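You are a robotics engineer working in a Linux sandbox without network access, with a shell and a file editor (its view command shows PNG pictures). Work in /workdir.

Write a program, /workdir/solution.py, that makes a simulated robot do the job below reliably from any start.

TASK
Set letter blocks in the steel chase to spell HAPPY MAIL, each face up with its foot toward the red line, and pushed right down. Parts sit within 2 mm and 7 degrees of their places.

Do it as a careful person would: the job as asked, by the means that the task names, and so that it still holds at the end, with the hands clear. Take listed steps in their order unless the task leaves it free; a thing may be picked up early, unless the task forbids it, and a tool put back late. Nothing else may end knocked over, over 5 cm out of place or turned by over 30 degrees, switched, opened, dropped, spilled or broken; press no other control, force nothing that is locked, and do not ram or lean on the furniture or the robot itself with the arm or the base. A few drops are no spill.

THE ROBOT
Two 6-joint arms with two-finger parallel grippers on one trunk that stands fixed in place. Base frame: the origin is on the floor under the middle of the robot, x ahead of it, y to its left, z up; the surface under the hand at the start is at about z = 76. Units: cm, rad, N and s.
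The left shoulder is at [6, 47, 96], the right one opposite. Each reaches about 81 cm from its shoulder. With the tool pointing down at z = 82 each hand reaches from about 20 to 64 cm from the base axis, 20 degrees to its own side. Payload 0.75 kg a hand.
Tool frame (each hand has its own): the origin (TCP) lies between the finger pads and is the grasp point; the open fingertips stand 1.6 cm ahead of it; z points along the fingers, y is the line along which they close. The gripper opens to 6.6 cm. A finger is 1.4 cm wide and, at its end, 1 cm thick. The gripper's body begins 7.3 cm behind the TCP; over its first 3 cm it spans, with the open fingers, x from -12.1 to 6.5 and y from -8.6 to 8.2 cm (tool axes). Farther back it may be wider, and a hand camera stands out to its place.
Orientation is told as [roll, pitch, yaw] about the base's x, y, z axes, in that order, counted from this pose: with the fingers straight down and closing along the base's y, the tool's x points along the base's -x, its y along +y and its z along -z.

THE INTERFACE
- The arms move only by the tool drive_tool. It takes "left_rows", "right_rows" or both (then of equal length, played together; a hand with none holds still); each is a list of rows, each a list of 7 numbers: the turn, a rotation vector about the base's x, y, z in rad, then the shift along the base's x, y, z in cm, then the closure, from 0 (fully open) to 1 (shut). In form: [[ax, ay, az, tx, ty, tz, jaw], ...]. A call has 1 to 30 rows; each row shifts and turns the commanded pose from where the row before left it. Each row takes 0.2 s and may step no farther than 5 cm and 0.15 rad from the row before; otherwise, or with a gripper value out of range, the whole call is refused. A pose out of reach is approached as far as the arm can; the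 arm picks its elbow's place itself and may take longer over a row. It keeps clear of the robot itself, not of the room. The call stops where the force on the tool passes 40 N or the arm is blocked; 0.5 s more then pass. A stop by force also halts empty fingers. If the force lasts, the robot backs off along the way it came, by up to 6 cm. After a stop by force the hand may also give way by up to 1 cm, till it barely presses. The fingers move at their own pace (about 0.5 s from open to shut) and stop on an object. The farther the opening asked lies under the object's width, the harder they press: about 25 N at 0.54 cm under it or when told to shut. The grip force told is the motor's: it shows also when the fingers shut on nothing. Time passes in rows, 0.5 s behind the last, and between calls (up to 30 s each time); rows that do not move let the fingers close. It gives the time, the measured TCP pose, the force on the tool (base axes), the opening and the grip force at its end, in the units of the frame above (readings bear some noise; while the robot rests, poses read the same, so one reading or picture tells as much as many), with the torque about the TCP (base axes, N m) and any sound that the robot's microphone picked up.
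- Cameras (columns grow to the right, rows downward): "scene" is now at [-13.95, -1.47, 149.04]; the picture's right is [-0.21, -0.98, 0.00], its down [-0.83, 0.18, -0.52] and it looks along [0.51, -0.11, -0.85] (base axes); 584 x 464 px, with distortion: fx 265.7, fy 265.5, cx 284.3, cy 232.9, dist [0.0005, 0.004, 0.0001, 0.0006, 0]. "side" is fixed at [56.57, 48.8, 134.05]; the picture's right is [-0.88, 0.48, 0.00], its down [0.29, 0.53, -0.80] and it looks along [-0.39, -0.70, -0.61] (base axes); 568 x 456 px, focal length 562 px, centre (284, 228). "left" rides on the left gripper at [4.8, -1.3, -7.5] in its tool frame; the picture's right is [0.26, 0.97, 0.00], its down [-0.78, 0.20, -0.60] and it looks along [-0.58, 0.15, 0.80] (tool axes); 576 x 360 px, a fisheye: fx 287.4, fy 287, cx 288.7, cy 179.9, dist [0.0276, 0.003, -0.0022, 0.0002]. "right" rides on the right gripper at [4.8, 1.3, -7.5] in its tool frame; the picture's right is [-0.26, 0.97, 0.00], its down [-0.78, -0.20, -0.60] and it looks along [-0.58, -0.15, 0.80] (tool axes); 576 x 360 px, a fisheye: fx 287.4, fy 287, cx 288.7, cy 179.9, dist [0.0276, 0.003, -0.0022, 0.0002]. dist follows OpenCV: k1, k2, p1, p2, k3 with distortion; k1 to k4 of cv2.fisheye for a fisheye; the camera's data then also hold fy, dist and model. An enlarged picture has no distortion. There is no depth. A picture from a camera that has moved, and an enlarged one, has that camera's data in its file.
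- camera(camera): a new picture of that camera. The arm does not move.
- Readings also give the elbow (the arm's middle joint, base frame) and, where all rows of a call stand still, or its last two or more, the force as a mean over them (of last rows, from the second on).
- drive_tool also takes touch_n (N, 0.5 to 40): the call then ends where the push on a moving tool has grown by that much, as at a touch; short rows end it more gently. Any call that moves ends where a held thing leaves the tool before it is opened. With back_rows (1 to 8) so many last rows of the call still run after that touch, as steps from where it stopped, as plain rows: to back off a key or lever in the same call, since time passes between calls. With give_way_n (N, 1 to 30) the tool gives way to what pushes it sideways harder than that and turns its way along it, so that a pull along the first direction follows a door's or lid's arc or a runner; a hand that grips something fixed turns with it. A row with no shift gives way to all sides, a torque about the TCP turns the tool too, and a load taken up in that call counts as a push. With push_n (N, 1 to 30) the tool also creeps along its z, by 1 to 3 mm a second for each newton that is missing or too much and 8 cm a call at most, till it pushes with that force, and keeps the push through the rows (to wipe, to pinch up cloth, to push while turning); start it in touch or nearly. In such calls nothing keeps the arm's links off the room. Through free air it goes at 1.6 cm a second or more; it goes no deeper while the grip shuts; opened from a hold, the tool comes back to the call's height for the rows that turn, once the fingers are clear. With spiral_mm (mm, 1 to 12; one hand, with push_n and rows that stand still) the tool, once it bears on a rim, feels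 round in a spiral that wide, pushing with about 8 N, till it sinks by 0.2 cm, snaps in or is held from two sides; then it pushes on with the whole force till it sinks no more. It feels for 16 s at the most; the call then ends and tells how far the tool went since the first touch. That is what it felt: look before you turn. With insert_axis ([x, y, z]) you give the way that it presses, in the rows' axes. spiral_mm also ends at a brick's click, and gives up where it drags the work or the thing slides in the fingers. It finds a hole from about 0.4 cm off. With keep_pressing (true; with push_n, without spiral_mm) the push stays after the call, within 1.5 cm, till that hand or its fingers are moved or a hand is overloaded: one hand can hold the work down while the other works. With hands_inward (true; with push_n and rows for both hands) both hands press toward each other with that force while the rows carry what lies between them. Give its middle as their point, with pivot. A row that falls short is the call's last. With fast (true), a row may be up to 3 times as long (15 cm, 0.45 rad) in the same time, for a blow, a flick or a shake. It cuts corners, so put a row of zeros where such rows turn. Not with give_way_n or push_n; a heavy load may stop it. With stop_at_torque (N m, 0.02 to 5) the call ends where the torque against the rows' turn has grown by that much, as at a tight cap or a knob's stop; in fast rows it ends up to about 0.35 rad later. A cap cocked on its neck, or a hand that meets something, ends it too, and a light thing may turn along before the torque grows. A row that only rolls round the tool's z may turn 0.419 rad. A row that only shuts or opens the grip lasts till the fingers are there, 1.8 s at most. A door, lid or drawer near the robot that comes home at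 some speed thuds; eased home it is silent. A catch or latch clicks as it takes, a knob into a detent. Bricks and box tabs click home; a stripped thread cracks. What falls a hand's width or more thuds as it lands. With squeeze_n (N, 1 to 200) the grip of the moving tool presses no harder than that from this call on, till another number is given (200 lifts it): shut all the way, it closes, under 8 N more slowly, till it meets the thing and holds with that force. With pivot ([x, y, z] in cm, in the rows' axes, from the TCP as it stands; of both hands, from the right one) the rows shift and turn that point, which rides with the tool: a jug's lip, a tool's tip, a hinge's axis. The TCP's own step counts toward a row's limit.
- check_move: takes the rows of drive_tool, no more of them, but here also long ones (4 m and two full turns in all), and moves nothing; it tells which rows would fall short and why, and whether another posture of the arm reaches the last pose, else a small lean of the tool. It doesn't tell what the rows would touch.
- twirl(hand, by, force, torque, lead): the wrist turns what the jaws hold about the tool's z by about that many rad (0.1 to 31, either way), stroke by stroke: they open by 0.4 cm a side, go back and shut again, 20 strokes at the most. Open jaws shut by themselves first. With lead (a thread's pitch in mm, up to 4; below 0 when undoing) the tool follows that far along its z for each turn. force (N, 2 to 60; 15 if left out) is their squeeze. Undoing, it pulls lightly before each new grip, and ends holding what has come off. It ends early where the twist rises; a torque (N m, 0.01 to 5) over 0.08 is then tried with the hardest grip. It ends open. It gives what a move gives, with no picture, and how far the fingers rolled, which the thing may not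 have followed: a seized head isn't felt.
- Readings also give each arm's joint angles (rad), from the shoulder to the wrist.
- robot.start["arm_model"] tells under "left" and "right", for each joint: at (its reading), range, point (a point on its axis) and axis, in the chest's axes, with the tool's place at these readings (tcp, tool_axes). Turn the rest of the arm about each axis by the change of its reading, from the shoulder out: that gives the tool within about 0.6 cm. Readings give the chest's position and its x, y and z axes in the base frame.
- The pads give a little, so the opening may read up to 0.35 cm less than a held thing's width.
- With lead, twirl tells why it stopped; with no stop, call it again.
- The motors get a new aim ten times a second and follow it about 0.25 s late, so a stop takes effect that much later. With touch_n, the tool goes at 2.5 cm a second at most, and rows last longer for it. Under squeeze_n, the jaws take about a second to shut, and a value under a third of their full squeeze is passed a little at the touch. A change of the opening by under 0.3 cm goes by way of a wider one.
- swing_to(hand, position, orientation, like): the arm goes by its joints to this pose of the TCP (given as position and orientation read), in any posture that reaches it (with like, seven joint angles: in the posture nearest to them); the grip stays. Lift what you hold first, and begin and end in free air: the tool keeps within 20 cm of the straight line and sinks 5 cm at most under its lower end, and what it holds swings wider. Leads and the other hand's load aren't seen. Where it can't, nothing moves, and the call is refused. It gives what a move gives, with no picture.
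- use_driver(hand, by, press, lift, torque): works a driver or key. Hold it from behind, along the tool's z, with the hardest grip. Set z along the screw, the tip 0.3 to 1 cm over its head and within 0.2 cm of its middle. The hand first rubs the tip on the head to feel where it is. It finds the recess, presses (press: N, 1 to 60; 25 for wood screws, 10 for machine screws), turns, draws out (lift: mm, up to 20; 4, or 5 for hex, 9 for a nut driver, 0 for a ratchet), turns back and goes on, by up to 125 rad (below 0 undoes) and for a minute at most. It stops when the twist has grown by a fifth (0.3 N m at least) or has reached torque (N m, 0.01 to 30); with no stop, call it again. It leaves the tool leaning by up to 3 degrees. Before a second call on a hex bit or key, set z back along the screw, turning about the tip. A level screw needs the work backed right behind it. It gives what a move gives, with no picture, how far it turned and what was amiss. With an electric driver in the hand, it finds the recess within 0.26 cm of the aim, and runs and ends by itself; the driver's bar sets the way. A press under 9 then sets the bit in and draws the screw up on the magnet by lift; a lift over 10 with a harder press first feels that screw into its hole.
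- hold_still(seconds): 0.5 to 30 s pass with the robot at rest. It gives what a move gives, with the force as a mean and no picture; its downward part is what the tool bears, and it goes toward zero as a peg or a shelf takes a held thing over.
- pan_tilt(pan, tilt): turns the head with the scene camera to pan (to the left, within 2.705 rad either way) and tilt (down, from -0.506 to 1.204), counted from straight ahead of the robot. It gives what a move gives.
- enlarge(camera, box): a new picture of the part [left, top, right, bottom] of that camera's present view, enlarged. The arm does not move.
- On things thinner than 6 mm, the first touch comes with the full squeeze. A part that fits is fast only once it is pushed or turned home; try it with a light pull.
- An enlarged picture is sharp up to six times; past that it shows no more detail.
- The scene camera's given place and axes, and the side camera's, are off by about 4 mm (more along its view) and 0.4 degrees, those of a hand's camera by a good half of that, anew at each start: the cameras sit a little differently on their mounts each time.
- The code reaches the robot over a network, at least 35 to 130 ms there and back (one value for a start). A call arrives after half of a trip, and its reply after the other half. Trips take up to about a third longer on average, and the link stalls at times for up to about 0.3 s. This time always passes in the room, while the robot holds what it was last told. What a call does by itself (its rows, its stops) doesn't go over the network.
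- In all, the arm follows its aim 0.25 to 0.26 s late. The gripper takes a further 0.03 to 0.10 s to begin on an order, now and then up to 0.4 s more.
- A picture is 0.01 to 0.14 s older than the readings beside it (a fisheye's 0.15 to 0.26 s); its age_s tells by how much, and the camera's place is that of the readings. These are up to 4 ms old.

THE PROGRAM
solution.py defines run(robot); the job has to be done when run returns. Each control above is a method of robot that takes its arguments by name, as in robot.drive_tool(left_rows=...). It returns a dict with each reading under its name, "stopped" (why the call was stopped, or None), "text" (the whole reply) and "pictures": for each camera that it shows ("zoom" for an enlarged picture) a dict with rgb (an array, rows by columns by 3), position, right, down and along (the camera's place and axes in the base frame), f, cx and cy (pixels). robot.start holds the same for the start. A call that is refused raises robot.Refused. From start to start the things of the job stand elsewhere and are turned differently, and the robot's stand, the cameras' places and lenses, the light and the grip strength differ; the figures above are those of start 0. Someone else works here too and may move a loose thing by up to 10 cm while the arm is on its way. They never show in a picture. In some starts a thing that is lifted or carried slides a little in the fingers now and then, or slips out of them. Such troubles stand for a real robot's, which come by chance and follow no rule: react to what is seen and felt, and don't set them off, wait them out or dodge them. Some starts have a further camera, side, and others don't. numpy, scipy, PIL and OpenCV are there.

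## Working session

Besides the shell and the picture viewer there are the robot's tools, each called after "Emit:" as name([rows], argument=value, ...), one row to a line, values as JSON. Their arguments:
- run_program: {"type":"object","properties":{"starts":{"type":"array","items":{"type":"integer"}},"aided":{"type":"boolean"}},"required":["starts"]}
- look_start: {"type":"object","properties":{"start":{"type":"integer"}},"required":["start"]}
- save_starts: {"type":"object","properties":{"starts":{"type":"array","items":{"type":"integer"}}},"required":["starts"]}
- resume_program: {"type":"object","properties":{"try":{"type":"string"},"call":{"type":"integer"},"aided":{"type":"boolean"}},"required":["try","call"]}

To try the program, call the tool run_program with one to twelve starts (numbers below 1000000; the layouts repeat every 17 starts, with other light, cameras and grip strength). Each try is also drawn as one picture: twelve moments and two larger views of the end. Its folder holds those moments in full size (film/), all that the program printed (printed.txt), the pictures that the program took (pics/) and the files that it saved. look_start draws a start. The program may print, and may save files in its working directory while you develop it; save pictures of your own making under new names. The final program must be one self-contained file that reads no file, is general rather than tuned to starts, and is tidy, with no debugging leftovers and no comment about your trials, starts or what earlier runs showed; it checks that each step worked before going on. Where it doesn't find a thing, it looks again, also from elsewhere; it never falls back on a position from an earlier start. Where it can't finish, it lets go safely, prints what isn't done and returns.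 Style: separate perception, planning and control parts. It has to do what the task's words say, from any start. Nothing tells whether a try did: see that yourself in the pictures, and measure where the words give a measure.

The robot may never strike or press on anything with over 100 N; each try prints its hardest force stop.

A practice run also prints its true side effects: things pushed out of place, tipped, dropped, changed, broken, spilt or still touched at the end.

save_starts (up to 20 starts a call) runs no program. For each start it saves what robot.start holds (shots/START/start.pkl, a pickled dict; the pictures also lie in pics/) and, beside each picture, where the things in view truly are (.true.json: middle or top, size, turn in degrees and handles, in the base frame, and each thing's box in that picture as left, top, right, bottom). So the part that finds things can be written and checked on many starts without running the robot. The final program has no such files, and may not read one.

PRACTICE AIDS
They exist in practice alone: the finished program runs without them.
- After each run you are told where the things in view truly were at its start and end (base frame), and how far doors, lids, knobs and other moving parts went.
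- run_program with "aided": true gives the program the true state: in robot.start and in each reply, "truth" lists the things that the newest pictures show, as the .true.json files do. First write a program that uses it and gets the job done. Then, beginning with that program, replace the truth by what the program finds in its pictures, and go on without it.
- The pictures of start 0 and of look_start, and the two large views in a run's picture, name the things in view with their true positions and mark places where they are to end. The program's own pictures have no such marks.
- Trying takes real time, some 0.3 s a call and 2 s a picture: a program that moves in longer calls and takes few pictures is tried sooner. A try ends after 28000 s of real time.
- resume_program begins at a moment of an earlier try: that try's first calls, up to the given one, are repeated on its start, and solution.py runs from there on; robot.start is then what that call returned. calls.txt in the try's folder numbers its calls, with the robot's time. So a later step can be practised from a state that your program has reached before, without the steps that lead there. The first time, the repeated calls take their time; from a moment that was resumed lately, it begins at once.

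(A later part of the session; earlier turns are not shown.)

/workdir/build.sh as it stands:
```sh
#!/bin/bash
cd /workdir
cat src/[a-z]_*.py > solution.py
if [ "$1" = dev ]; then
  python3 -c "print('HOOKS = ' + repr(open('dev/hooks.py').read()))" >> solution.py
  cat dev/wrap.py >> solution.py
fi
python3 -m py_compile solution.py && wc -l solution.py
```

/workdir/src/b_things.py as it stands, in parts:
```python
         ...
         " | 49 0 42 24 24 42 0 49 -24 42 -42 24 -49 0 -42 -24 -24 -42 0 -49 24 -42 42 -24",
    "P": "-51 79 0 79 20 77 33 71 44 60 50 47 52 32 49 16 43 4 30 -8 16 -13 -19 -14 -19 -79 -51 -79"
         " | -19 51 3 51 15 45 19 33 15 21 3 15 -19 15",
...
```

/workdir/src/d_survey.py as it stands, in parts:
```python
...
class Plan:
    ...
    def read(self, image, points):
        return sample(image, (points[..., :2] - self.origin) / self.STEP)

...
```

```bash
cd /workdir && cat src/d_survey.py src/e_handeye.py
```

```text
# ======================================================================
# Perception: the table as the head's camera shows it
# ======================================================================

@dataclass
class Scene:
    chase: np.ndarray
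    tray: np.ndarray
    loose: list
    placed: dict

    def floor(self, point):
        """The height of what a block at this point stands on."""
        if self.tray is not None and within(self.tray, TRAY_HALF, point):
            return TABLE_Z + TRAY_FLOOR
        return TABLE_Z + CHASE_HEIGHT * within(self.chase, CHASE_HALF, point)

    def recall(self, earlier):
        """Takes over from an earlier scene which way round the blocks that haven't moved stand."""
        known = [block for block in earlier.loose + list(earlier.placed.values()) if block.foot_known]
        for block, old in itertools.product(self.loose + list(self.placed.values()), known):
            turn = wrap(heading(block.pose) - heading(old.pose))
            if (not block.foot_known and block.letter == old.letter and abs(np.sin(turn)) < 0.3
                    and within(old.pose, (0.6, 0.6), block.pose[:3, 3])):
                block.pose = block.pose @ frame(turn=np.pi * (abs(turn) > 2) * Z)
                block.foot_known = True


def within(pose, half, point):
    return bool((np.abs(carry(inverse(pose), point)[:2]) < half).all())


def zoom_boxes(view, count=3):
    """Overlapping parts of a picture that together cover the work area."""
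    corners = box_corners(WORK_AREA[:2], WORK_AREA[2:], [TABLE_Z + BLOCK_HEIGHT])
    pixels = view.project(carry(inverse(view.pose), corners))
    (left, top), (right, bottom) = np.maximum(pixels.min(0), 0), np.minimum(pixels.max(0), view.rgb.shape[1::-1])
    width = (right - left) / (count - 0.3)
    return [[int(x), int(top), int(x + width), int(bottom)] for x in np.linspace(left, right - width, count)]


class Plan:
    """The work area redrawn from straight above, true to scale at one height."""

    STEP = 0.08

    def __init__(self, views, height):
        self.height = height
        self.origin = np.array(WORK_AREA[::2])
        points = grid(np.arange(*WORK_AREA[:2], self.STEP), np.arange(*WORK_AREA[2:], self.STEP)) + height * Z
        self.rgb = np.full(points.shape, 100, np.float32)
        for view in views:
            colours, shown = view.colours(carry(inverse(view.pose), points))
            self.rgb[shown] = colours[shown]

    def read(self, image, points):
        return sample(image, (points[..., :2] - self.origin) / self.STEP)

    def find_plate(self, half, drawings):
        """The pose at which (feature, drawing) pairs of a large flat thing match best, and that match."""
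        centre, reach, yaws = np.mean(np.reshape(WORK_AREA, (2, 2)), 1), 32.0, np.radians(np.arange(-180, 180, 3))
        for step in (0.3, 0.1):
            images = [gaussian_filter(feature(self.rgb), 0.7 * step / self.STEP) for feature, _ in drawings]
            own = grid(*[step * np.arange(-round(h / step), round(h / step) + 1) for h in half])
            templates = [cv2.GaussianBlur(draw(own).astype(np.float32), (0, 0), 0.7) for _, draw in drawings]
            field = grid(*[step * np.arange(-round((h + reach) / step), round((h + reach) / step) + 1) for h in half])
            best = (-1, None)
            for yaw in yaws:
                points = carry(frame((*centre, self.height), yaw * Z), field)
                match = np.mean([steady_match(self.read(image, points), template)
                                 for image, template in zip(images, templates)], 0)
                row, column = np.unravel_index(match.argmax(), match.shape)
                if match.max() > best[0]:
                    best = (match.max(), frame(points[row + len(own) // 2, column + own.shape[1] // 2], yaw * Z))
            centre, reach, yaws = best[1][:2, 3], 0.8, heading(best[1]) + np.radians(np.arange(-3, 3.1, 0.25))
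        return best[1], best[0]

    def ink_spots(self):
        """Places where something dark and narrow lies on wood."""
        light = gaussian_filter(self.rgb @ DARK_TO_LIGHT.astype(np.float32), 0.7)
        closed = cv2.morphologyEx(light, cv2.MORPH_CLOSE, np.ones((11, 11)))
        ink = gaussian_filter(np.maximum(1 - light / (closed + 5) - 0.25, 0), 0.5 / self.STEP)
        wood = gaussian_filter(warmth(self.rgb), 0.5 / self.STEP)
        rows, columns = np.nonzero((ink == cv2.dilate(ink, np.ones((15, 15)))) & (ink > 0.045) & (wood > 0.02))
        return np.c_[columns, rows] * self.STEP + self.origin

    def find_letters(self):
        """The letters that face up, as (match, letter, pose), the surest first."""
        image, wood = gaussian_filter(brightness(self.rgb), 0.5), warmth(self.rgb)
        face = LetterShape.FACE
        drawings = np.array([shape.bare for shape in LETTERS.values()])
        drawings = unit(drawings - drawings.mean(1, keepdims=True))
        found = []
        for spot in self.ink_spots():
            yaws = np.radians(np.arange(0, 360, 10))
            for shifts in (np.linspace(-0.72, 0.72, 13), np.linspace(-0.12, 0.12, 7)):
                tried = box_corners(spot[0] + shifts, spot[1] + shifts, yaws)
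                points = (tried[:, 0] + 1j * tried[:, 1])[:, None] + np.outer(np.exp(1j * tried[:, 2]), face @ [1, 1j, 0])
                seen = self.read(image, np.stack([points.real, points.imag], -1))
                match = unit(seen - seen.mean(1, keepdims=True)) @ drawings.T
                best, letter = np.unravel_index(match.argmax(), match.shape)
                spot, yaws = tried[best, :2], tried[best, 2] + np.radians(np.arange(-8, 9, 2))
            pose = frame((*spot, self.height), tried[best, 2] * Z)
            name = list(LETTERS)[letter]
            contrast = np.polyfit(LETTERS[name].bare, seen[best], 1)[0]
            bare = self.read(wood, carry(pose, face))[drawings[letter] > 0]
            if match.max() > 0.8 and contrast > 0.68 and np.median(bare) > 0.05:
                found.append((match.max(), name, pose))
        return sorted(found, key=lambda item: -item[0])


def steady_match(image, template):
    """Correlation with a template at each place; low where the image is nearly even."""
    match = cv2.matchTemplate(image, template, cv2.TM_CCOEFF_NORMED)
    product = cv2.matchTemplate(image, template, cv2.TM_CCOEFF) / template.size / template.std()
    return np.where(product > 0.003, match, 0)


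def read_scene(views):
    """The chase, the tray and the blocks in the head camera's pictures; None without the chase."""
    chase, match = Plan(views, TABLE_Z + CHASE_HEIGHT).find_plate(
        (CHASE_HALF[0], 1.9), [(brightness, lambda points: -CHASE.hollow(points)), (redness, CHASE.red)])
    if match < 0.4:
        return None
    tray, match = Plan(views, TABLE_Z + TRAY_FLOOR).find_plate(
        np.add(TRAY_HALF, 1.5), [(warmth, lambda points: (np.abs(points[..., :2]) < TRAY_HALF).all(-1))])
    scene = Scene(chase, tray if match > 0.5 else None, [], {})
    eye = views[0].pose[:3, 3]
    blocks = []
    for _, letter, pose in Plan(views, TABLE_Z + TRAY_FLOOR + BLOCK_HEIGHT).find_letters():
        if all(np.linalg.norm(pose[:2, 3] - b.pose[:2, 3]) > 1.7 for b in blocks):
            blocks.append(Block(letter, pose, foot_known=letter not in "HI"))
    for block in blocks:
        slots = [slot for slot in POCKET_X if within(chase @ seat(slot), (0.5, 0.5), block.pose[:3, 3])]
        if slots:
            scene.placed[slots[0]] = block
        else:
            ray = block.pose[:3, 3] - eye
            block.pose[:3, 3] = eye + ray * (scene.floor(block.pose[:3, 3]) + BLOCK_HEIGHT - eye[2]) / ray[2]
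            scene.loose.append(block)
    return scene



# ======================================================================
# Perception: what a hand's camera shows
# ======================================================================

class HandEye:
    """Where a hand truly is, learnt from how known things look from it.

    The errors of the readings are six joint offsets, the sag of two joints, a shift of the
    whole arm, and a small rest that changes as the hand moves.
    """

    REST = variances(0.1, 0.006)

    def __init__(self, chain, start, side):
        reading = tool_reading(start, side)
        self.chain = chain
        self.told_mount = inverse(View(start["pictures"][side]).pose) @ reading
        self.mount = self.told_mount
        self.last_reading = reading
        self.errors = np.zeros(17)
        self.spread = np.diag(np.r_[[0.035] * 6, [3e-4] * 2, [0.9, 0.9, 0.5], np.sqrt(np.diag(self.REST))] ** 2)
        self.narrow(self.slopes(reading, self.true_pose(reading)), np.linalg.inv(variances(1.2, 0.07)), 0)

    def true_pose(self, reading, errors=None):
        errors = self.errors if errors is None else errors
        q = self.chain.solve(reading)
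        elbow, wrist = self.chain.reach(q)
        sag = [0, errors[6] * wrist, errors[7] * (wrist - elbow), 0, 0, 0]
        change = inverse(self.chain.pose(q)) @ self.chain.pose(q + errors[:6] + sag)
        return nudged(frame(errors[8:11]) @ reading @ change, errors[11:])

    def reading_for(self, pose, rounds=4):
        reading = pose
        for _ in range(rounds):
            reading = pose @ inverse(self.true_pose(reading)) @ reading
        return reading

    def slopes(self, reading, pose):
        """How the pose of a thing, as seen from the hand, changes with each error."""
        seen = inverse(self.true_pose(reading)) @ pose
        return np.transpose([step_to(seen, inverse(self.true_pose(reading, self.errors + change)) @ pose) / 1e-5
                             for change in 1e-5 * np.eye(len(self.errors))])

    def narrow(self, slopes, information, other_spread):
        spread = slopes @ self.spread @ slopes.T + other_spread
        weight = np.linalg.solve(information @ spread + np.eye(6), information)
        self.spread = self.spread - self.spread @ slopes.T @ weight @ slopes @ self.spread
        self.spread = (self.spread + self.spread.T) / 2

    def loosen(self, shift):
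        """Allows for the things having been measured anew."""
        self.spread[8:10, 8:10] += shift ** 2 * np.eye(2)

    def follow(self, reading):
        """Lets the rest fade with the way that the hand has gone."""
        step = step_to(self.last_reading, reading)
        kept = np.exp(-np.linalg.norm(step[:3]) / 15 - np.linalg.norm(step[3:]))
        fading = np.r_[np.ones(11), np.full(6, kept)]
        self.errors, self.spread = self.errors * fading, self.spread * np.outer(fading, fading)
        self.spread[11:, 11:] += (1 - kept ** 2) * self.REST
        self.last_reading = reading

    def find_fingers(self, view, opening):
        """Measures how the camera sits on the hand; False where the fingers don't show well."""
        fingers, spread = FingersShape(opening), variances(0.3, 0)
        guess, _ = search(view, fingers.patterns_from(inverse(self.told_mount)[:3, 3]), self.told_mount, spread)
        sighting = fit(view, fingers, self.told_mount, spread, guess, 0.1)
        if sighting.support > 0.6:
            self.mount = sighting.pose
        return sighting.support > 0.6

    def in_camera(self, view, pose):
        return self.mount @ inverse(self.true_pose(view.pose @ self.told_mount)) @ pose

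    def cover_blocks(self, view, blocks):
        for block in blocks:
            corners = carry(self.in_camera(view, block.pose), BLOCK_CORNERS * 1.03)
            if corners[:, 2].min() > 1:
                view.cover(corners)

    def sight(self, view, shape, pose, doubt, bias):
        """Learns from a thing believed to be within the doubt of the pose; gives its pose, or None if not seen."""
        reading = view.pose @ self.told_mount
        self.follow(reading)
        prior, slopes = self.in_camera(view, pose), self.slopes(reading, pose)
        spread = slopes @ self.spread @ slopes.T + doubt + bias
        sighting = recognise(view, shape, prior, spread)
        if sighting is None:
            return None
        surprise = np.linalg.solve(spread, step_to(prior, sighting.pose))
        self.errors = self.errors + self.spread @ slopes.T @ surprise
        self.narrow(slopes, sighting.information, doubt + bias)
        return nudged(pose, doubt @ surprise)

    def sight_chase(self, view, chase):
        below = inverse(self.in_camera(view, chase)) @ self.mount
        bias = variances((0.01, 0.01, 0.03), (0.025, 0.008, 0.002), below[:3, 3] * [1, 1, 0])
        return self.sight(view, CHASE, chase, np.zeros((6, 6)), bias) is not None

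    def sight_block(self, view, block, doubt=variances((0.15, 0.15, 0.02), (0, 0, 0.04))):
        bias = variances((0.01, 0.01, 0.06), (0.02, 0.02, 0.003))
        pose = self.sight(view, LETTERS[block.letter], block.pose, doubt, bias)
        if pose is not None:
            block.pose = pose
        return pose is not None

    def measure_hold(self, view, letter, hold):
        """The tool's pose in the frame of the block that it holds, or None; the block is then marked as hiding."""
        along_y = abs(hold[1, 1]) > 0.7
        order = slice(None) if along_y else [1, 0, 2]
        spread = variances(np.array([0.25, 0.06, 0.2])[order], np.array([0.025, 0.12, 0.025])[order], -0.5 * Z)
        sighting = recognise(view, LETTERS[letter], self.mount @ inverse(hold), spread)
        if sighting is None:
            return None
        view.cover(carry(sighting.pose, BLOCK_CORNERS * 1.03))
        return inverse(sighting.pose) @ self.mount

    def faces_foot(self, view, block):
        """Whether the block's foot, which bears a small letter, lies where it is believed to; None if not seen."""
        pose = self.in_camera(view, block.pose)
        side = np.sign(inverse(pose)[1, 3])
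        wall = grid(*[np.linspace(-0.65, 0.65, 27)] * 2)[..., [0, 2, 1]] + [0, side * BLOCK_HALF, -1.15]
        colours, shown = view.colours(carry(pose, wall))
        if shown.mean() < 0.9:
            return None
        dark, light = np.percentile(colours[shown] @ DARK_TO_LIGHT, [4, 70])
        return (dark < 0.68 * light) == (side < 0)
```

```bash
cd /workdir && cat src/f_planning.py src/g_control.py
```

```text
# ======================================================================
# Planning
# ======================================================================

LEANS = np.radians([0, -7, 7, -14, 14, -22, 22])
FINGER_HALF_WIDTH, FINGER_THICKNESS = 0.9, 0.9
RELAY_COST = 3.5


@dataclass
class Grip:
    """A way to hold a block. At an even quarter the fingers lie on its head and its foot."""
    quarter: int
    lean: float
    depth: float = 1.05
    opening: float = 3.0

    @property
    def hold(self):
        """The tool's pose in the block's frame."""
        tips = frame((0.5 * abs(np.sin(self.lean)) - self.depth) * Z, self.quarter * np.pi / 2 * Z)
        return tips @ FINGERS_DOWN @ frame(turn=self.lean * Y) @ frame((-FINGERTIP_X, 0, -FINGERTIP_Z))

    def room(self, pose, points):
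        """The least level distance from the open fingers, at a block with that pose, to the points."""
        local = np.abs(carry(inverse(pose @ frame(turn=self.quarter * np.pi / 2 * Z)), points)[:, :2])
        finger = np.array([FINGER_HALF_WIDTH + abs(self.lean), FINGER_THICKNESS / 2])
        outside = np.abs(local - [0, (self.opening + FINGER_THICKNESS) / 2]) - finger
        return np.min(np.linalg.norm(np.maximum(outside, 0), axis=1) + np.minimum(outside.max(1), 0), initial=9.0)


@dataclass
class Transfer:
    """One block taken by one hand to a pocket or, with no slot, to the chase's margin."""
    cost: float
    side: str
    block: Block
    grip: Grip
    goal: np.ndarray
    slot: int = None


def outline_points(pose, half):
    return carry(pose, along_outline(rectangle(0, 0, *half), 0.2)[0])


class Planner:
    """Chooses blocks, hands and grips for a scene."""

    def __init__(self, scene, eyes):
        self.scene, self.eyes = scene, eyes

    def strain(self, side, pose):
        """What it costs a hand to be at a pose; infinite out of reach."""
        chain = self.eyes[side].chain
        if chain.stretch(pose) > 0.99:
            return np.inf
        reading = self.eyes[side].reading_for(pose, rounds=1)
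        q, stretch = chain.solve(reading), chain.stretch(reading)
        if stretch > 0.965 or (q < chain.limits[:, 0] + 0.15).any() or (q > chain.limits[:, 1] - 0.15).any():
            return np.inf
        return max(0, stretch - 0.9) ** 2 * 400

    def others(self, block):
        """Points on the outlines of all the other blocks."""
        blocks = [b for b in self.scene.loose + list(self.scene.placed.values()) if b is not block]
        return np.vstack([np.zeros((0, 3))] + [outline_points(b.pose, (BLOCK_HALF, BLOCK_HALF)) for b in blocks])

    def grips(self, block, quarters):
        """The ways to take a block up, as (cost, side, grip)."""
        scene, others = self.scene, self.others(block)
        ledges = [outline_points(scene.chase, CHASE_HALF)]
        if scene.tray is not None:
            ledges.append(outline_points(scene.tray, TRAY_HALF))
        for quarter, lean in itertools.product(quarters, LEANS):
            grip = Grip(quarter, lean)
            if grip.room(block.pose, others) < 0.3:
                grip.opening = 2.6
            if grip.room(block.pose, np.vstack(ledges)) < 0.5:
                grip.depth = min(grip.depth, block.pose[2, 3] - (TABLE_Z + CHASE_HEIGHT + 0.15))
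            crowding = max(0, 0.3 - grip.room(block.pose, others))
            cost = 12 * lean ** 2 + (3.0 - grip.opening) + 60 * crowding ** 2
            for side in self.eyes:
                strain = self.strain(side, raised(block.pose @ grip.hold, 1.5))
                if strain < np.inf:
                    yield cost + strain, side, grip

    def best(self, block, grips, goal, slot=None):
        """The cheapest of the grips that also reaches the goal, or None."""
        transfers = []
        for cost, side, grip in grips:
            cost += self.strain(side, raised(goal @ grip.hold, 1.5))
            if slot is not None and slot + np.sign(grip.hold[0, 0]) in self.scene.placed:
                cost += 2
            transfers.append(Transfer(cost, side, block, grip, goal, slot))
        return min((t for t in transfers if t.cost < np.inf), key=lambda t: t.cost, default=None)

    def direct(self, block, slot):
        return self.best(block, self.grips(block, (0, 2)), self.scene.chase @ seat(slot), slot)

    def relay(self, block, slot):
        """A transfer to the chase's margin, from where the block can go on to the slot; its cost is that of both."""
        grips, others = list(self.grips(block, range(4))), self.others(block)
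        rest = Planner(replace(self.scene, loose=[b for b in self.scene.loose if b is not block]), self.eyes)
        transfers = []
        for place, quarter in itertools.product(range(len(TEXT)), range(4)):
            goal = self.scene.chase @ stand(place, quarter)
            if np.min(np.linalg.norm((others - goal[:3, 3])[:, :2], axis=1), initial=9.0) < 1.3:
                continue
            first = self.best(block, [option for option in grips if option[2].room(goal, others) > 0.25], goal)
            second = first and rest.direct(Block(block.letter, goal), slot)
            if second:
                transfers.append(replace(first, cost=first.cost + second.cost + RELAY_COST))
        return min(transfers, key=lambda t: t.cost, default=None)

    def next_transfer(self):
        """What to move next, from left to right as far as possible; None where nothing can be."""
        empty = [slot for slot in POCKET_X if slot not in self.scene.placed]
        for slot in empty:
            slots = [slot] + [s for s in empty if TEXT[s] == TEXT[slot] and s != slot]
            blocks = [b for b in self.scene.loose if b.letter == TEXT[slot]]
            if not blocks:
                continue
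            options = {(block, s): self.direct(block, s) for block in blocks for s in slots}
            block = min(itertools.permutations(blocks), key=lambda order: sum(
                options[pair].cost if options[pair] else 10 for pair in zip(order, slots)))[0]
            transfer = options[block, slot]
            if transfer is None or transfer.cost > RELAY_COST:
                transfer = min(filter(None, [transfer, self.relay(block, slot)]), key=lambda t: t.cost, default=None)
            if transfer:
                return transfer
        return None

    def foot_lookouts(self, block):
        """Hands and tool poses from which the block's head or foot can be seen, the best first."""
        lookouts = []
        for side, quarter, lean in itertools.product(self.eyes, range(4), LEANS):
            tool = raised(Grip(quarter, lean).hold, 4.0)
            aside = (tool @ inverse(self.eyes[side].mount))[1, 3]
            pose = block.pose @ frame((np.sign(aside) * 7.0 - aside) * Y) @ tool
            lookouts.append((self.strain(side, pose) + 12 * lean ** 2 + 0.5 * (quarter % 2 == 0), side, pose))
        return [(side, pose) for cost, side, pose in sorted(lookouts, key=lambda item: item[0]) if cost < np.inf]


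# ======================================================================
# Control: one arm
# ======================================================================

class Setback(Exception):
    """A step did not work as meant."""


class Arm:
    """Moves a hand to true poses, making up for the friction and the sag of its joints."""

    # How far a joint's aim has to lie from it while it moves back or forth; the shoulder's lag grows with the reach.
    BACK_LAG = np.array([-2.3, -3.0, -13.5, -3.5, -4.0, -3.0]) / 1000
    FORTH_LAG = np.array([2.3, -4.0, 2.0, 3.5, 4.0, 3.0]) / 1000
    BACK_LAG_PER_CM = np.array([0, -0.85, 0, 0, 0, 0]) / 1000
    LEAST_MOVE = np.array([0.4, 0.5, 0.8, 1.5, 1.5, 3.0]) / 1000
    LENS_BOX = [170, 0, 410, 200]

    def __init__(self, robot, side):
        self.robot, self.side = robot, side
        self.chain = Chain(robot.start, side)
        self.eye = HandEye(self.chain, robot.start, side)
        self.rest = frame((32, 45 * np.sign(self.chain.shoulder[1]), 104)) @ FINGERS_DOWN
        self.trim = np.zeros((2, 6))
        self.aim, self.jaw = None, 0.0
        self.note(robot.start)

    def note(self, reply):
        self.reading, self.opening = tool_reading(reply, self.side), reply[self.side + "_opening"]
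        return reply

    @property
    def pose(self):
        return self.eye.true_pose(self.reading)

    def swing(self, reading):
        """Goes through free air to a pose as read, which also makes the aim known."""
        angles = Rotation.from_matrix((reading @ FINGERS_DOWN)[:3, :3]).as_euler("xyz")
        reply = self.note(self.robot.swing_to(hand=self.side, position=reading[:3, 3].tolist(),
                                              orientation=angles.tolist(),
                                              like=self.chain.as_told(self.chain.solve(reading)).tolist()))
        self.aim = None if reply["stopped"] else reading

    def play(self, steps):
        """Plays turn-and-shift steps of any length."""
        rows = []
        for step in steps:
            parts = int(max(np.linalg.norm(step[:3]) / 0.145, np.linalg.norm(step[3:]) / 4.8)) + 1
            rows += [[*(np.array(step) / parts).tolist(), self.jaw]] * parts
        for first in range(0, len(rows), 30):
            reply = self.note(self.robot.drive_tool(**{self.side + "_rows": rows[first:first + 30]}))
            if reply["stopped"]:
                self.aim = None
                raise Setback(f"the {self.side} hand was stopped: {reply['stopped']}")

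    def lag(self, q, ways):
        """The lead that joints need to move back (-1) or forth (1), or to stay where they are (0)."""
        back = self.BACK_LAG + self.BACK_LAG_PER_CM * self.chain.reach(q)[1] + self.trim[0]
        forth = self.FORTH_LAG + self.trim[1]
        return (forth + back) / 2 + ways * (forth - back) / 2

    def drive(self, goal, pace=2.5, free=True):
        """Goes straight to a pose as read, about pace cm a row; in free air it learns from what it misses."""
        start, end = self.chain.solve(self.reading), self.chain.solve(goal)
        shift = goal[:3, 3] - self.reading[:3, 3]
        count = int(max(np.linalg.norm(shift) / pace, np.abs(end - start).max() / 0.11)) + 1
        path = [start]
        for share in (1 - np.cos(np.linspace(0, np.pi, count + 1)[1:])) / 2:
            reading = self.chain.pose(start + share * (end - start))
            reading[:3, 3] = self.reading[:3, 3] + share * shift
            path.append(self.chain.solve(reading))
        ways = np.sign(np.diff(path, axis=0)) * (np.ptp(path, axis=0) > self.LEAST_MOVE)
        aims = [self.aim] + [self.chain.pose(q + self.lag(q, way)) for q, way in zip(path[1:], ways)]
        self.aim = aims[-1]
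        self.play([np.r_[turn_of(new @ inverse(old)), (new - old)[:3, 3]] for old, new in zip(aims, aims[1:])])
        if free:
            missed = np.clip(end - self.chain.solve(self.reading), -0.006, 0.006)
            self.trim += 0.12 * missed * [ways[-1] < 0, ways[-1] > 0]

    def go(self, pose, pace=2.5, free=True):
        goal = self.eye.reading_for(pose)
        if self.chain.stretch(goal) > 0.992:
            raise Setback(f"a pose is out of the {self.side} hand's reach")
        self.drive(goal, pace, free)

    def settle(self, pose, tolerance):
        """Corrects the hand until it is over the pose to within the tolerance; gives the level distance left."""
        for _ in range(8):
            now = self.pose
            off = pose[:3, 3] - now[:3, 3]
            turned = np.linalg.norm(step_to(now, pose)[3:]) > 0.012
            if np.linalg.norm(off[:2]) < tolerance and abs(off[2]) < 0.12 and not turned:
                break
            goal = (pose if turned else now).copy()
            goal[:3, 3] = pose[:3, 3] - off[2] * Z * (abs(off[2]) < 0.08)
            self.go(goal)
        return np.linalg.norm((pose - self.pose)[:2, 3])

    def rise(self, height):
        """Goes straight up until the tool is at least at that height."""
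        if self.aim is None:
            self.play([[0, 0, 0, 0, 0, 1.2]] * 4)
            self.swing(raised(self.reading, 1.0))
        if self.aim is None:
            raise Setback(f"the {self.side} hand is not free")
        if self.pose[2, 3] < height - 0.3:
            self.go(raised(self.pose, height - self.pose[2, 3]), pace=1.2)

    def travel(self, pose, height):
        """Goes to a pose by a way on which the tool stays at least at that height."""
        self.rise(height)
        self.go(raised(pose, max(0, height - pose[2, 3])))
        if pose[2, 3] < height:
            self.go(pose, pace=1.0)

    def park(self):
        if np.linalg.norm((self.reading - self.rest)[:3, 3]) > 3 or self.aim is None:
            if self.reading[2, 3] < 92:
                self.rise(94)
            self.swing(self.rest)

    def set_opening(self, opening):
        self.jaw = 1 - opening / FULL_OPENING
        self.play([np.zeros(6)] * 2)

    def holds_block(self):
        return self.jaw == 1 and 1.55 < self.opening < 2.25

    def look(self, enlarged=True):
        """What the hand's camera sees, with the fingers marked as hiding."""
        if enlarged:
            view = View(self.robot.enlarge(camera=self.side, box=self.LENS_BOX)["pictures"]["zoom"])
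        else:
            view = View(self.robot.camera(camera=self.side)["pictures"][self.side])
        for body in FingersShape(max(self.opening, 2 * BLOCK_HALF * self.holds_block())).bodies():
            view.cover(carry(self.eye.mount, body))
        return view
```

```bash
cd /workdir && cat src/h_job.py; cat dev/wrap.py dev/hooks.py dev/lib.py dev/replay.py
```

```text
# ======================================================================
# Control: the job
# ======================================================================

TRAVEL_Z = TABLE_Z + TRAY_FLOOR + BLOCK_HEIGHT + 4.5
MOST_ROUNDS, MOST_TRANSFERS = 4, 40


class Job:
    def __init__(self, robot):
        self.robot = robot
        self.arms = {side: Arm(robot, side) for side in ("left", "right")}
        self.eyes = {side: arm.eye for side, arm in self.arms.items()}
        self.calibrated = set()
        self.scene = None
        self.transfers = 0

    def missing(self):
        placed = self.scene.placed if self.scene else {}
        return [slot for slot in POCKET_X if slot not in placed or not self.sits_right(slot)]

    def sits_right(self, slot):
        block = self.scene.placed[slot]
        return block.letter == TEXT[slot] and abs(wrap(heading(block.pose) - heading(self.scene.chase))) < 0.3

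    def run(self):
        for _ in range(MOST_ROUNDS):
            try:
                self.survey()
                if not self.missing():
                    return
                self.work()
            except (Setback, self.robot.Refused) as setback:
                print("Looking again:", setback)

    def survey(self):
        """Clears the view and reads the table anew."""
        for arm in self.arms.values():
            arm.park()
        self.robot.pan_tilt(pan=0, tilt=0.98)
        wide = View(self.robot.camera(camera="scene")["pictures"]["scene"])
        scene = read_scene([View(self.robot.enlarge(camera="scene", box=box)["pictures"]["zoom"])
                            for box in zoom_boxes(wide)])
        if scene is None:
            raise Setback("the chase was not found")
        if self.scene:
            scene.recall(self.scene)
        for eye in self.eyes.values():
            eye.loosen(0.1)
        self.scene = scene

    def work(self):
        while self.missing() and self.transfers < MOST_TRANSFERS:
            transfer = Planner(self.scene, self.eyes).next_transfer()
            if transfer is None:
                raise Setback("no block can be taken to its pocket")
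            if not transfer.block.foot_known:
                self.find_foot(transfer.block)
            elif transfer.side not in self.calibrated:
                self.take_up(transfer.side)
            else:
                self.transfers += 1
                self.carry_out(transfer)

    def take_up(self, side):
        """The arm, with the other one out of its way and its errors known."""
        for other, arm in self.arms.items():
            if other != side:
                arm.park()
        if side not in self.calibrated:
            self.calibrate(self.arms[side])
            self.calibrated.add(side)
        return self.arms[side]

    def calibrate(self, arm):
        """Finds the fingers in the hand's camera, and then the hand from two looks at the chase."""
        start = self.robot.start
        if not arm.eye.find_fingers(View(start["pictures"][arm.side]), start[arm.side + "_opening"]):
            raise Setback(f"the {arm.side} fingers were not found")
        toward = np.sign(arm.chain.shoulder[1] - self.scene.chase[1, 3])
        spot = self.scene.chase[:3, 3] + [0, 4 * toward, 0]
        spot[1] = toward * max(toward * spot[1], 0)
        arm.set_opening(FULL_OPENING)
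        for height, yaw, enlarged in ((11, 0, False), (8, -0.6 * toward, False), (7, -1.2 * toward, True)):
            arm.travel(frame(spot + height * Z, yaw * Z) @ FINGERS_DOWN, TRAVEL_Z)
            self.find_chase(arm, arm.look(enlarged))

    def find_chase(self, arm, view, held=None):
        blocks = self.scene.loose + list(self.scene.placed.values())
        arm.eye.cover_blocks(view, [block for block in blocks if block is not held])
        if not arm.eye.sight_chase(view, self.scene.chase):
            raise Setback("the chase is not where it was")

    def find_foot(self, block):
        """Looks at a side of a block whose letter reads the same upside down."""
        for side, pose in Planner(self.scene, self.eyes).foot_lookouts(block)[:4]:
            arm = self.take_up(side)
            arm.travel(pose, TRAVEL_Z)
            arm.set_opening(FULL_OPENING)
            view = arm.look(enlarged=True)
            if not arm.eye.sight_block(view, block):
                raise Setback(f"{block.letter} is not where it was")
            as_believed = arm.eye.faces_foot(view, block)
            if as_believed is not None:
                block.pose = block.pose @ frame(turn=np.pi * (not as_believed) * Z)
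                block.foot_known = True
                return
        raise Setback(f"the foot of {block.letter} was not seen")

    def carry_out(self, transfer):
        arm, block = self.take_up(transfer.side), transfer.block
        try:
            self.pick(arm, block, transfer.grip)
            self.place(arm, transfer)
        except (Setback, self.robot.Refused):
            self.let_go(arm, block, transfer.grip)
            raise
        block.pose = transfer.goal
        if transfer.slot is not None:
            self.scene.loose.remove(block)
            self.scene.placed[transfer.slot] = block
        self.check_placed(arm, transfer)

    def pick(self, arm, block, grip):
        arm.travel(raised(block.pose @ grip.hold, 3.2), TRAVEL_Z)
        arm.set_opening(grip.opening)
        for _ in range(3):
            if not arm.eye.sight_block(arm.look(), block):
                raise Setback(f"{block.letter} is not where it was")
            hover = raised(block.pose @ grip.hold, 3.2)
            if np.linalg.norm((hover - arm.pose)[:3, 3]) < 0.5:
                break
            arm.go(hover)
        arm.go(raised(block.pose @ grip.hold, 1.6), pace=0.8)
        arm.settle(raised(block.pose @ grip.hold, 1.6), 0.07)
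        arm.go(block.pose @ grip.hold, pace=0.5, free=False)
        if (arm.pose - block.pose @ grip.hold)[2, 3] > 0.3:
            raise Setback(f"the fingers did not get down beside {block.letter}")
        arm.set_opening(0)
        if not arm.holds_block():
            raise Setback(f"{block.letter} is not between the fingers")

    def place(self, arm, transfer):
        block, goal, hold = transfer.block, transfer.goal, transfer.grip.hold
        sunk = 0 if transfer.slot is None else POCKET_DEPTH
        arm.travel(raised(goal, sunk + 2.0) @ hold, TRAVEL_Z + 0.3)
        for _ in range(4):
            hold = self.check_hold(arm, block, hold)
            arm.go(raised(goal, sunk + 0.7) @ hold, pace=0.6)
            arm.settle(raised(goal, sunk + 0.7) @ hold, 0.1)
            hold = self.check_hold(arm, block, hold)
            arm.settle(raised(goal, sunk + 0.5) @ hold, 0.035)
            arm.go(raised(goal, -0.4 * sunk - 0.25) @ hold, pace=0.3, free=False)
            if (arm.pose @ inverse(hold) - goal)[2, 3] < 0.45:
                arm.go(arm.pose, free=False)
                arm.set_opening(transfer.grip.opening)
                return
            arm.go(raised(goal, sunk + 1.5) @ hold, pace=0.6)
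        raise Setback(f"{block.letter} did not go down")

    def check_hold(self, arm, block, hold):
        """Measures the held block and the chase in one picture; gives the tool's pose in the block's frame."""
        view = arm.look()
        hold = arm.eye.measure_hold(view, block.letter, hold) if arm.holds_block() else None
        if hold is None:
            raise Setback(f"{block.letter} is not in the fingers as it was")
        self.find_chase(arm, view, block)
        return hold

    def check_placed(self, arm, transfer):
        arm.go(raised(arm.pose, 2.5), pace=0.6)
        view = arm.look()
        seen = Block(transfer.block.letter, transfer.goal)
        if not arm.eye.sight_block(view, seen, variances((0.03, 0.03, 0.3), 0.02)):
            raise Setback(f"{seen.letter} is not where it was put")

    def let_go(self, arm, block, grip):
        """Frees the hand, putting a block that it still holds back where it came from."""
        if arm.holds_block():
            arm.travel(raised(block.pose @ grip.hold, 0.8), TRAVEL_Z + 0.3)
            arm.go(block.pose @ grip.hold, pace=0.4, free=False)
        arm.set_opening(grip.opening)
        arm.rise(TRAVEL_Z)


def run(robot):
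    job = Job(robot)
    job.run()
    for arm in job.arms.values():
        arm.park()
    missing = job.missing()
    print("Not set: " + ", ".join(f"{TEXT[slot]} in place {slot + 1}" for slot in missing) if missing else "Done.")


# ---- development wrapper ----
_run = run
def run(robot):
    import pickle, time, traceback
    np.set_printoptions(precision=2, suppress=True, linewidth=220)
    calls = []; out = open('diag.txt', 'w')
    def say(*a): print('[%d]' % len(calls), *a, file=out, flush=True)
    def strip(r):
        r = dict(r); r['pictures'] = {k: {a: b for a, b in p.items() if a != 'rgb'} for k, p in r.get('pictures', {}).items()}; return r
    class Proxy:
        Refused = robot.Refused; start = robot.start
        def __getattr__(self, name):
            def call(**kw):
                r = getattr(robot, name)(**kw); calls.append((name, kw, strip(r)))
                if r.get('stopped'): say('STOP', r['stopped'], r['text'][:200])
                return r
            return call
    exec(HOOKS, globals(), {'say': say})
    try: _run(Proxy())
    except Exception: traceback.print_exc(); say(traceback.format_exc())
    finally: pickle.dump((strip(robot.start), calls), open('log.pkl', 'wb'))
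def install(say):
    G=globals()
    def hook(cls,name,after=None,before=None):
        f=getattr(cls,name) if cls else G[name]
        def g(*a,**k):
            b=before(*a,**k) if before else None
            r=f(*a,**k)
            if after: after(r,b,*a,**k)
            return r
        if cls: setattr(cls,name,g)
        else: G[name]=g
    mm=lambda s:np.r_[s[:3]*10,np.degrees(s[3:])]
    last={}
    hook(None,'search',lambda r,b,*a,**k:last.update(match=r[1]))
    def fitted(r,b,view,shape,prior,spread,*a):
        n=[k for k,v in LETTERS.items() if v is shape] or [type(shape).__name__[:5]]
        say('   fit',n[0],'match %.2f sup %.2f'%(last['match'],r.support),'d',mm(step_to(prior,r.pose)),'sd',mm(np.sqrt(np.diag(spread))))
        if 'FITS' in G:
            import copy; v=copy.copy(view); v.clear=view.clear.astype(np.uint8); v.rgb=last.setdefault(id(view),(view.rgb.astype(np.uint8),view))[0]; view.tag=v.tag=getattr(view,'tag',len(FITS)); last.pop(id(view)); FITS.append((v,shape,prior,r))
    hook(None,'fit',fitted)
    hook(Job,'carry_out',before=lambda j,t:say('TRANSFER',t.block.letter,t.side,t.grip,t.slot,'%.1f'%t.cost,t.block.pose[:3,3]))
    hook(Job,'survey',lambda r,b,j:say('SURVEY chase',j.scene.chase[:3,3],'placed',{s:b.letter for s,b in j.scene.placed.items()},'loose',''.join(b.letter for b in j.scene.loose)))
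    hook(Job,'calibrate',lambda r,b,j,a:say('CALIB',a.side,a.eye.errors*np.r_[[57.3]*6,1e3,1e3,[1]*6,[57.3]*3]))
    hook(HandEye,'faces_foot',lambda r,b,*a:say('  foot as believed',r))
    hook(HandEye,'measure_hold',lambda r,b,e,v,l,h:r is not None and say('  hold change',mm(step_to(inverse(h),inverse(r)))))
    hook(HandEye,'sight',lambda r,b,e,v,s,p,*a:r is not None and s is not CHASE and say('  block moved',mm(step_to(p,r))))
    def went(r,b,a,pose,*x,**k):
        n=a.pose; say('    go',a.side[0],pose[:3,3],'off mm',(n-pose)[:3,3]*10,'deg',np.degrees(turn_of(n@inverse(pose))),'' if k.get('free',True) else 'CONTACT')
    hook(Arm,'go',went)
    hook(Arm,'settle',lambda r,b,*a:say('  settled %.2f mm'%(r*10),'trim',a[0].trim.ravel()*1e3))
    hook(Arm,'set_opening',lambda r,b,a,o:say('  opening',o,a.opening))
install(say)
import sys,json,glob,pickle,time,os
from PIL import Image
for f in sorted(glob.glob('/workdir/src/[a-z]_*.py')): exec(compile(open(f).read(),f,'exec'))
np.set_printoptions(precision=3,suppress=True,linewidth=200)
def loadpic(f):
    d=json.load(open(f[:-4]+'.json')); d['rgb']=np.array(Image.open(f).convert('RGB')); return d
def sheet(ims,cols,name='/workdir/pics/a.png',sc=1):
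    ims=[Image.fromarray(p if p.dtype==np.uint8 else np.clip(p,0,255).astype(np.uint8)).convert('RGB') for p in ims]
    ims=[i.resize((int(i.size[0]*sc),int(i.size[1]*sc)),Image.LANCZOS) for i in ims]
    w=max(i.size[0] for i in ims); h=max(i.size[1] for i in ims)
    W=Image.new('RGB',(w*cols,h*((len(ims)+cols-1)//cols)))
    for j,i in enumerate(ims): W.paste(i,((j%cols)*w,(j//cols)*h))
    W.save(name)
def overlay(view,items,gamma=.7,mask=True):
    im=(255*(view.rgb/255.)**gamma).astype(np.uint8).copy()
    if mask:
        e=cv2.morphologyEx(view.clear,cv2.MORPH_GRADIENT,np.ones((2,2)))>0; im[e]=(80,80,255)
    for shape,pose in items:
        P,T,C=shape.edges(inverse(pose)[:3,3]); u=view.project(carry(pose,P))
        for (x,y),c in zip(np.round(u).astype(int),C):
            if 0<=x<im.shape[1]-1 and 0<=y<im.shape[0]-1: im[y:y+2,x:x+2]=(0,255,0) if c.any() else (255,255,0)
    return im
def crop(view,items,centre,half=100,sc=4,gamma=.6):
    x0,y0=(np.array(centre)-half).astype(int); M=np.array([[sc,0,-x0*sc],[0,sc,-y0*sc]],float)
    im=cv2.warpAffine((255*(view.rgb/255.)**gamma).astype(np.uint8),M,(2*half*sc,)*2,flags=cv2.INTER_CUBIC)
    for shape,pose,col in items:
        P,T,C=shape.edges(inverse(pose)[:3,3]); u=(view.project(carry(pose,P))-[x0,y0])*sc
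        for x,y in np.round(u).astype(int): cv2.circle(im,(int(x),int(y)),1,col,-1)
    return im
def asview(d):
    v=View.__new__(View); v.__dict__.update(d); v.rgb=v.rgb.astype(np.float32); v.clear=v.clear.astype(np.float32); return v
exec(open('/workdir/dev/lib.py').read())
FITS=[]
class End(BaseException): pass
class Fake:
    class Refused(Exception): pass
    def __init__(s,d,upto=10**9):
        s.d=d; s.start,s.calls=pickle.load(open(d+'/log.pkl','rb')); s.i=0; s.upto=upto; s.files=sorted([f for f in glob.glob(d+'/pics/*.png') if '/000_' not in f],key=lambda f:int(os.path.basename(f).split('_')[0])); s.fill(s.start,0)
    def fill(s,r,i):
        for k,p in r['pictures'].items(): p['rgb']=np.array(Image.open(s.files.pop(0) if i else f'{s.d}/pics/000_{k}.png').convert('RGB'))
        return r
    def __getattr__(s,name):
        def call(**kw):
            if s.i>=min(len(s.calls),s.upto): raise End
            n,k,r=s.calls[s.i]; s.i+=1
            if n!=name: print('diverged at',s.i,n,name); raise End
            return s.fill(dict(r,pictures={a:dict(b) for a,b in r['pictures'].items()}),s.i)
        return call
def replay(d,upto=10**9,quiet=False):
    R=Fake(d,upto); np.set_printoptions(precision=2)
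    exec(open('/workdir/dev/hooks.py').read(),globals(),{'say':lambda *a:quiet or print('[%d]'%R.i,*a)})
    j=Job(R)
    try: j.run()
    except End: pass
    return j
def show_fits(F,cols=3,sc=1):
    ims=[];last=None
    for v,s,p,r in F:
        if v.tag==last: items.append((s,r.pose)); ims[-1]=overlay(v,items)
        else: items=[(s,r.pose)]; ims.append(overlay(v,items))
        last=v.tag
    sheet(ims,cols,sc=sc)
if __name__=='__main__':
    j=replay(sys.argv[1],int(sys.argv[2]) if len(sys.argv)>2 else 10**9,quiet=True); show_fits(FITS[-int(sys.argv[3]) if len(sys.argv)>3 else -9:])
```

```bash
cd /workdir && python3 - <<'E'
import re
p='src/b_things.py'; s=open(p).read()
new={
'A':'"-11 79 11 79 80 -79 46 -79 27 -36 -27 -36 -46 -79 -80 -79 | 0 29 13 -6 -13 -6",',
'H':'"-68 79 -35 79 -35 15 35 15 35 79 68 79 68 -79 35 -79 35 -15 -35 -15 -35 -79 -68 -79",',
'I':'"-16.5 79 16.5 79 16.5 -79 -16.5 -79",',
'L':'"-49.5 79 -17 79 -17 -48.5 49.5 -48.5 49.5 -79 -49.5 -79",',
'M':'"-74 -79 -74 79 -46 79 0 23 46 79 74 79 74 -79 41 -79 41 22 4 -22 -4 -22 -41 22 -41 -79",',
'T':'"-67 79 67 79 67 48 16 48 16 -79 -16 -79 -16 48 -67 48",',
'Y':'"-76 79 -37 79 0 32 37 79 76 79 16 1 16 -79 -16 -79 -16 1",',
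}
for k,v in new.items():
    s,n=re.subn(r'    "%s": ".*",\n'%k,'    "%s": %s\n'%(k,v),s); assert n==1,k
s=s.replace('"-51 79 0 79 20 77 33 71 44 60 50 47 52 32 49 16 43 4 30 -8 16 -13 -19 -14 -19 -79 -51 -79"','"-52 79 0 79 20 77 33 71 44 60 50 47 52 32 49 16 43 4 30 -8 16 -14 -19 -15 -19 -79 -52 -79"')
open(p,'w').write(s)
E
./build.sh dev
```

```text
1273 solution.py
```

Emit:
run_program(starts=[14,5,0], aided=true)

```text
start 14: the program ran to its end; ended at 346 s after 264 calls; force stops 0; side effects: none; picture: runs/012_start14/film.png
truly, at the start (base frame, cm): letter h block middle [43.8, -7.5, 77.6], turned -150.0 degrees; letter a block middle [38.9, -19.9, 77.6], turned 174.0 degrees; letter p block middle [38.9, -3.4, 77.6], turned -3.0 degrees; letter p block middle [42.9, -18.2, 77.6], turned -169.0 degrees; letter y block middle [38.9, -9.0, 77.6], turned -101.0 degrees; letter m block middle [27.8, -27.8, 77.2], turned -143.0 degrees; letter a block middle [44.3, 7.0, 77.6], turned -82.0 degrees; letter i block middle [44.3, 1.8, 77.6], turned -90.0 degrees; letter l block middle [38.6, 9.4, 77.6], turned 102.0 degrees; letter e block middle [38.9, -14.2, 77.6], turned -78.0 degrees; letter r block middle [44.3, -14.6, 77.6], turned -100.0 degrees; letter t block middle [44.3, -25.1, 77.6], turned -81.0 degrees; type tray middle [41.6, -9.0, 76.5], turned -90.0 degrees; steel chase middle [29.2, -9.0, 76.7], turned -90.0 degrees; letter s block middle [44.3, -3.7, 77.6], turned -101.0 degrees; letter o block middle [38.9, 1.8, 77.6], turned -95.0 degrees
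truly, at the end (base frame, cm): letter h block middle [29.8, 2.0, 77.7], turned -90.0 degrees; letter a block middle [29.8, -0.4, 77.7], turned -90.0 degrees; letter p block middle [29.8, -2.9, 77.9], turned -90.0 degrees; letter p block middle [43.9, -18.3, 77.4], turned 10.0 degrees; letter y block middle [38.9, -9.0, 77.6], turned -101.0 degrees; letter m block middle [27.8, -27.8, 77.2], turned -143.0 degrees; letter a block middle [44.5, 4.7, 77.4], turned -170.0 degrees; letter i block middle [44.3, 1.8, 77.6], turned -90.0 degrees; letter l block middle [38.6, 9.4, 77.6], turned 102.0 degrees; letter t block middle [44.3, -25.1, 77.6], turned -81.0 degrees; black card strip middle [57.3, -37.5, 76.0]; patterned paper strip middle [59.8, -45.2, 76.1]; letter e block middle [38.9, -14.2, 77.6], turned -78.0 degrees; card scrap middle [54.5, -23.5, 76.0], turned -76.0 degrees; letter r block middle [44.3, -14.6, 77.6], turned -100.0 degrees; steel chase middle [29.2, -9.0, 76.7], turned -90.0 degrees
Looking again: A did not go down
Looking again: A is not where it was
Looking again: P is not where it was put
Looking again: P is not in the fingers as it was
Not set: P in place 3, P in place 4, Y in place 5, M in place 7, A in place 8, I in place 9, L in place 10

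start 5: the program ran to its end; ended at 516 s after 355 calls; force stops 0; side effects: none; picture: runs/012_start5/film.png
truly, at the start (base frame, cm): letter h block middle [48.1, 3.6, 77.6], turned -10.0 degrees; letter a block middle [43.7, -6.9, 77.6], turned 175.0 degrees; letter p block middle [43.4, 9.5, 77.6], turned -2.0 degrees; letter p block middle [49.1, -6.8, 77.6], turned 100.0 degrees; letter y block middle [43.5, 4.0, 77.6], turned -100.0 degrees; letter m block middle [42.4, -13.7, 77.6], turned 54.0 degrees; letter a block middle [47.5, 22.5, 77.6], turned -117.0 degrees; letter i block middle [48.6, 14.9, 77.6], turned -89.0 degrees; letter l block middle [43.1, 20.0, 77.6], turned -81.0 degrees; steel chase middle [34.2, 1.0, 76.7], turned -90.0 degrees; letter e block middle [43.6, -1.2, 77.6], turned -77.0 degrees; letter r block middle [49.0, -1.5, 77.6], turned -99.0 degrees; type tray middle [46.2, 4.0, 76.5], turned -89.0 degrees; letter t block middle [49.2, -12.0, 77.6], turned -79.0 degrees; letter s block middle [48.8, 9.4, 77.6], turned -99.0 degrees; letter o block middle [43.2, 14.8, 77.6], turned -94.0 degrees
truly, at the end (base frame, cm): letter h block middle [34.8, 12.0, 77.7], turned -90.0 degrees; letter a block middle [34.8, -5.1, 78.0], turned -90.0 degrees; letter p block middle [34.8, 7.1, 77.7], turned -90.0 degrees; letter p block middle [34.8, 4.7, 77.7], turned -91.0 degrees; letter y block middle [34.8, 2.2, 77.7], turned -90.0 degrees; letter m block middle [34.8, -2.6, 77.7], turned -90.0 degrees; letter a block middle [34.8, 9.5, 77.7], turned -90.0 degrees; letter i block middle [48.6, 14.9, 77.6], turned -89.0 degrees; letter l block middle [43.1, 20.0, 77.6], turned -81.0 degrees; letter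 o block middle [43.2, 14.8, 77.6], turned -94.0 degrees; patterned paper strip middle [64.9, -35.2, 76.1]; black card strip middle [62.3, -27.5, 76.0]
Looking again: M is not where it was
Looking again: A is not where it was put
Looking again: A is not where it was
Looking again: A is not where it was
Not set: A in place 8, I in place 9, L in place 10

start 0: the program ran to its end; ended at 492 s after 384 calls; force stops 1, the hardest at 46 N; side effects: none; picture: runs/012_start0/film.png
truly, at the start (base frame, cm): letter h block middle [44.0, -6.0, 77.6], turned -94.0 degrees; letter a block middle [39.0, -17.0, 77.6], turned 175.0 degrees; letter p block middle [38.5, -0.6, 77.6], turned -1.0 degrees; letter p block middle [43.9, -15.4, 77.6], turned -89.0 degrees; letter y block middle [36.6, -6.6, 77.6], turned -162.0 degrees; letter m block middle [32.6, -35.7, 77.2], turned -93.0 degrees; letter a block middle [44.5, 11.0, 77.6], turned -151.0 degrees; letter i block middle [43.7, 4.9, 77.6], turned -88.0 degrees; letter l block middle [38.1, 9.9, 77.6], turned -81.0 degrees; letter e block middle [38.8, -11.4, 77.6], turned -76.0 degrees; letter t block middle [44.5, -22.1, 77.6], turned -79.0 degrees; letter r block middle [44.2, -11.5, 77.6], turned -99.0 degrees; steel chase middle [29.2, -9.0, 76.7], turned -90.0 degrees; type tray middle [41.3, -6.1, 76.5], turned -88.0 degrees; letter o block middle [38.3, 4.6, 77.6], turned -93.0 degrees; letter s block middle [43.9, -0.7, 77.6], turned -99.0 degrees
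truly, at the end (base frame, cm): letter h block middle [29.8, 1.9, 77.7], turned -91.0 degrees; letter a block middle [29.7, -15.2, 77.7], turned -91.0 degrees; letter p block middle [29.8, -5.4, 77.7], turned -90.0 degrees; letter p block middle [29.8, -3.0, 77.7], turned -90.0 degrees; letter y block middle [29.8, -7.9, 77.7], turned -90.0 degrees; letter m block middle [29.7, -12.8, 77.7], turned -90.0 degrees; letter a block middle [29.8, -0.6, 77.7], turned -90.0 degrees; letter i block middle [29.7, -17.7, 77.7], turned -90.0 degrees; letter l block middle [29.7, -20.1, 77.7], turned -91.0 degrees; letter t block middle [44.5, -22.1, 77.6], turned -79.0 degrees; black card strip middle [57.3, -37.5, 76.0]; patterned paper strip middle [59.9, -45.2, 76.1]; card scrap middle [54.5, -23.5, 76.0], turned -76.0 degrees; letter e block middle [38.8, -11.4, 77.6], turned -76.0 degrees; letter r block middle [44.2, -11.5, 77.6], turned -99.0 degrees; steel chase middle [29.1, -9.1, 76.7], turned -90.0 degrees
truly, parts that move: letter scale tare button slides from 0 (shut) to 2 (open) mm: -0 at the start, -0 to -0 on the way, -0 at the end
Looking again: the right hand was stopped: stopped in row 7 (right hand): the force on the tool passed its limit at 46 N (the readings are from after the stop); the commanded pose is now the measured one
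Looking again: no block can be taken to its pocket
Looking again: no block can be taken to its pocket
Looking again: no block can be taken to its pocket
Not set: H in place 1, L in place 10
```

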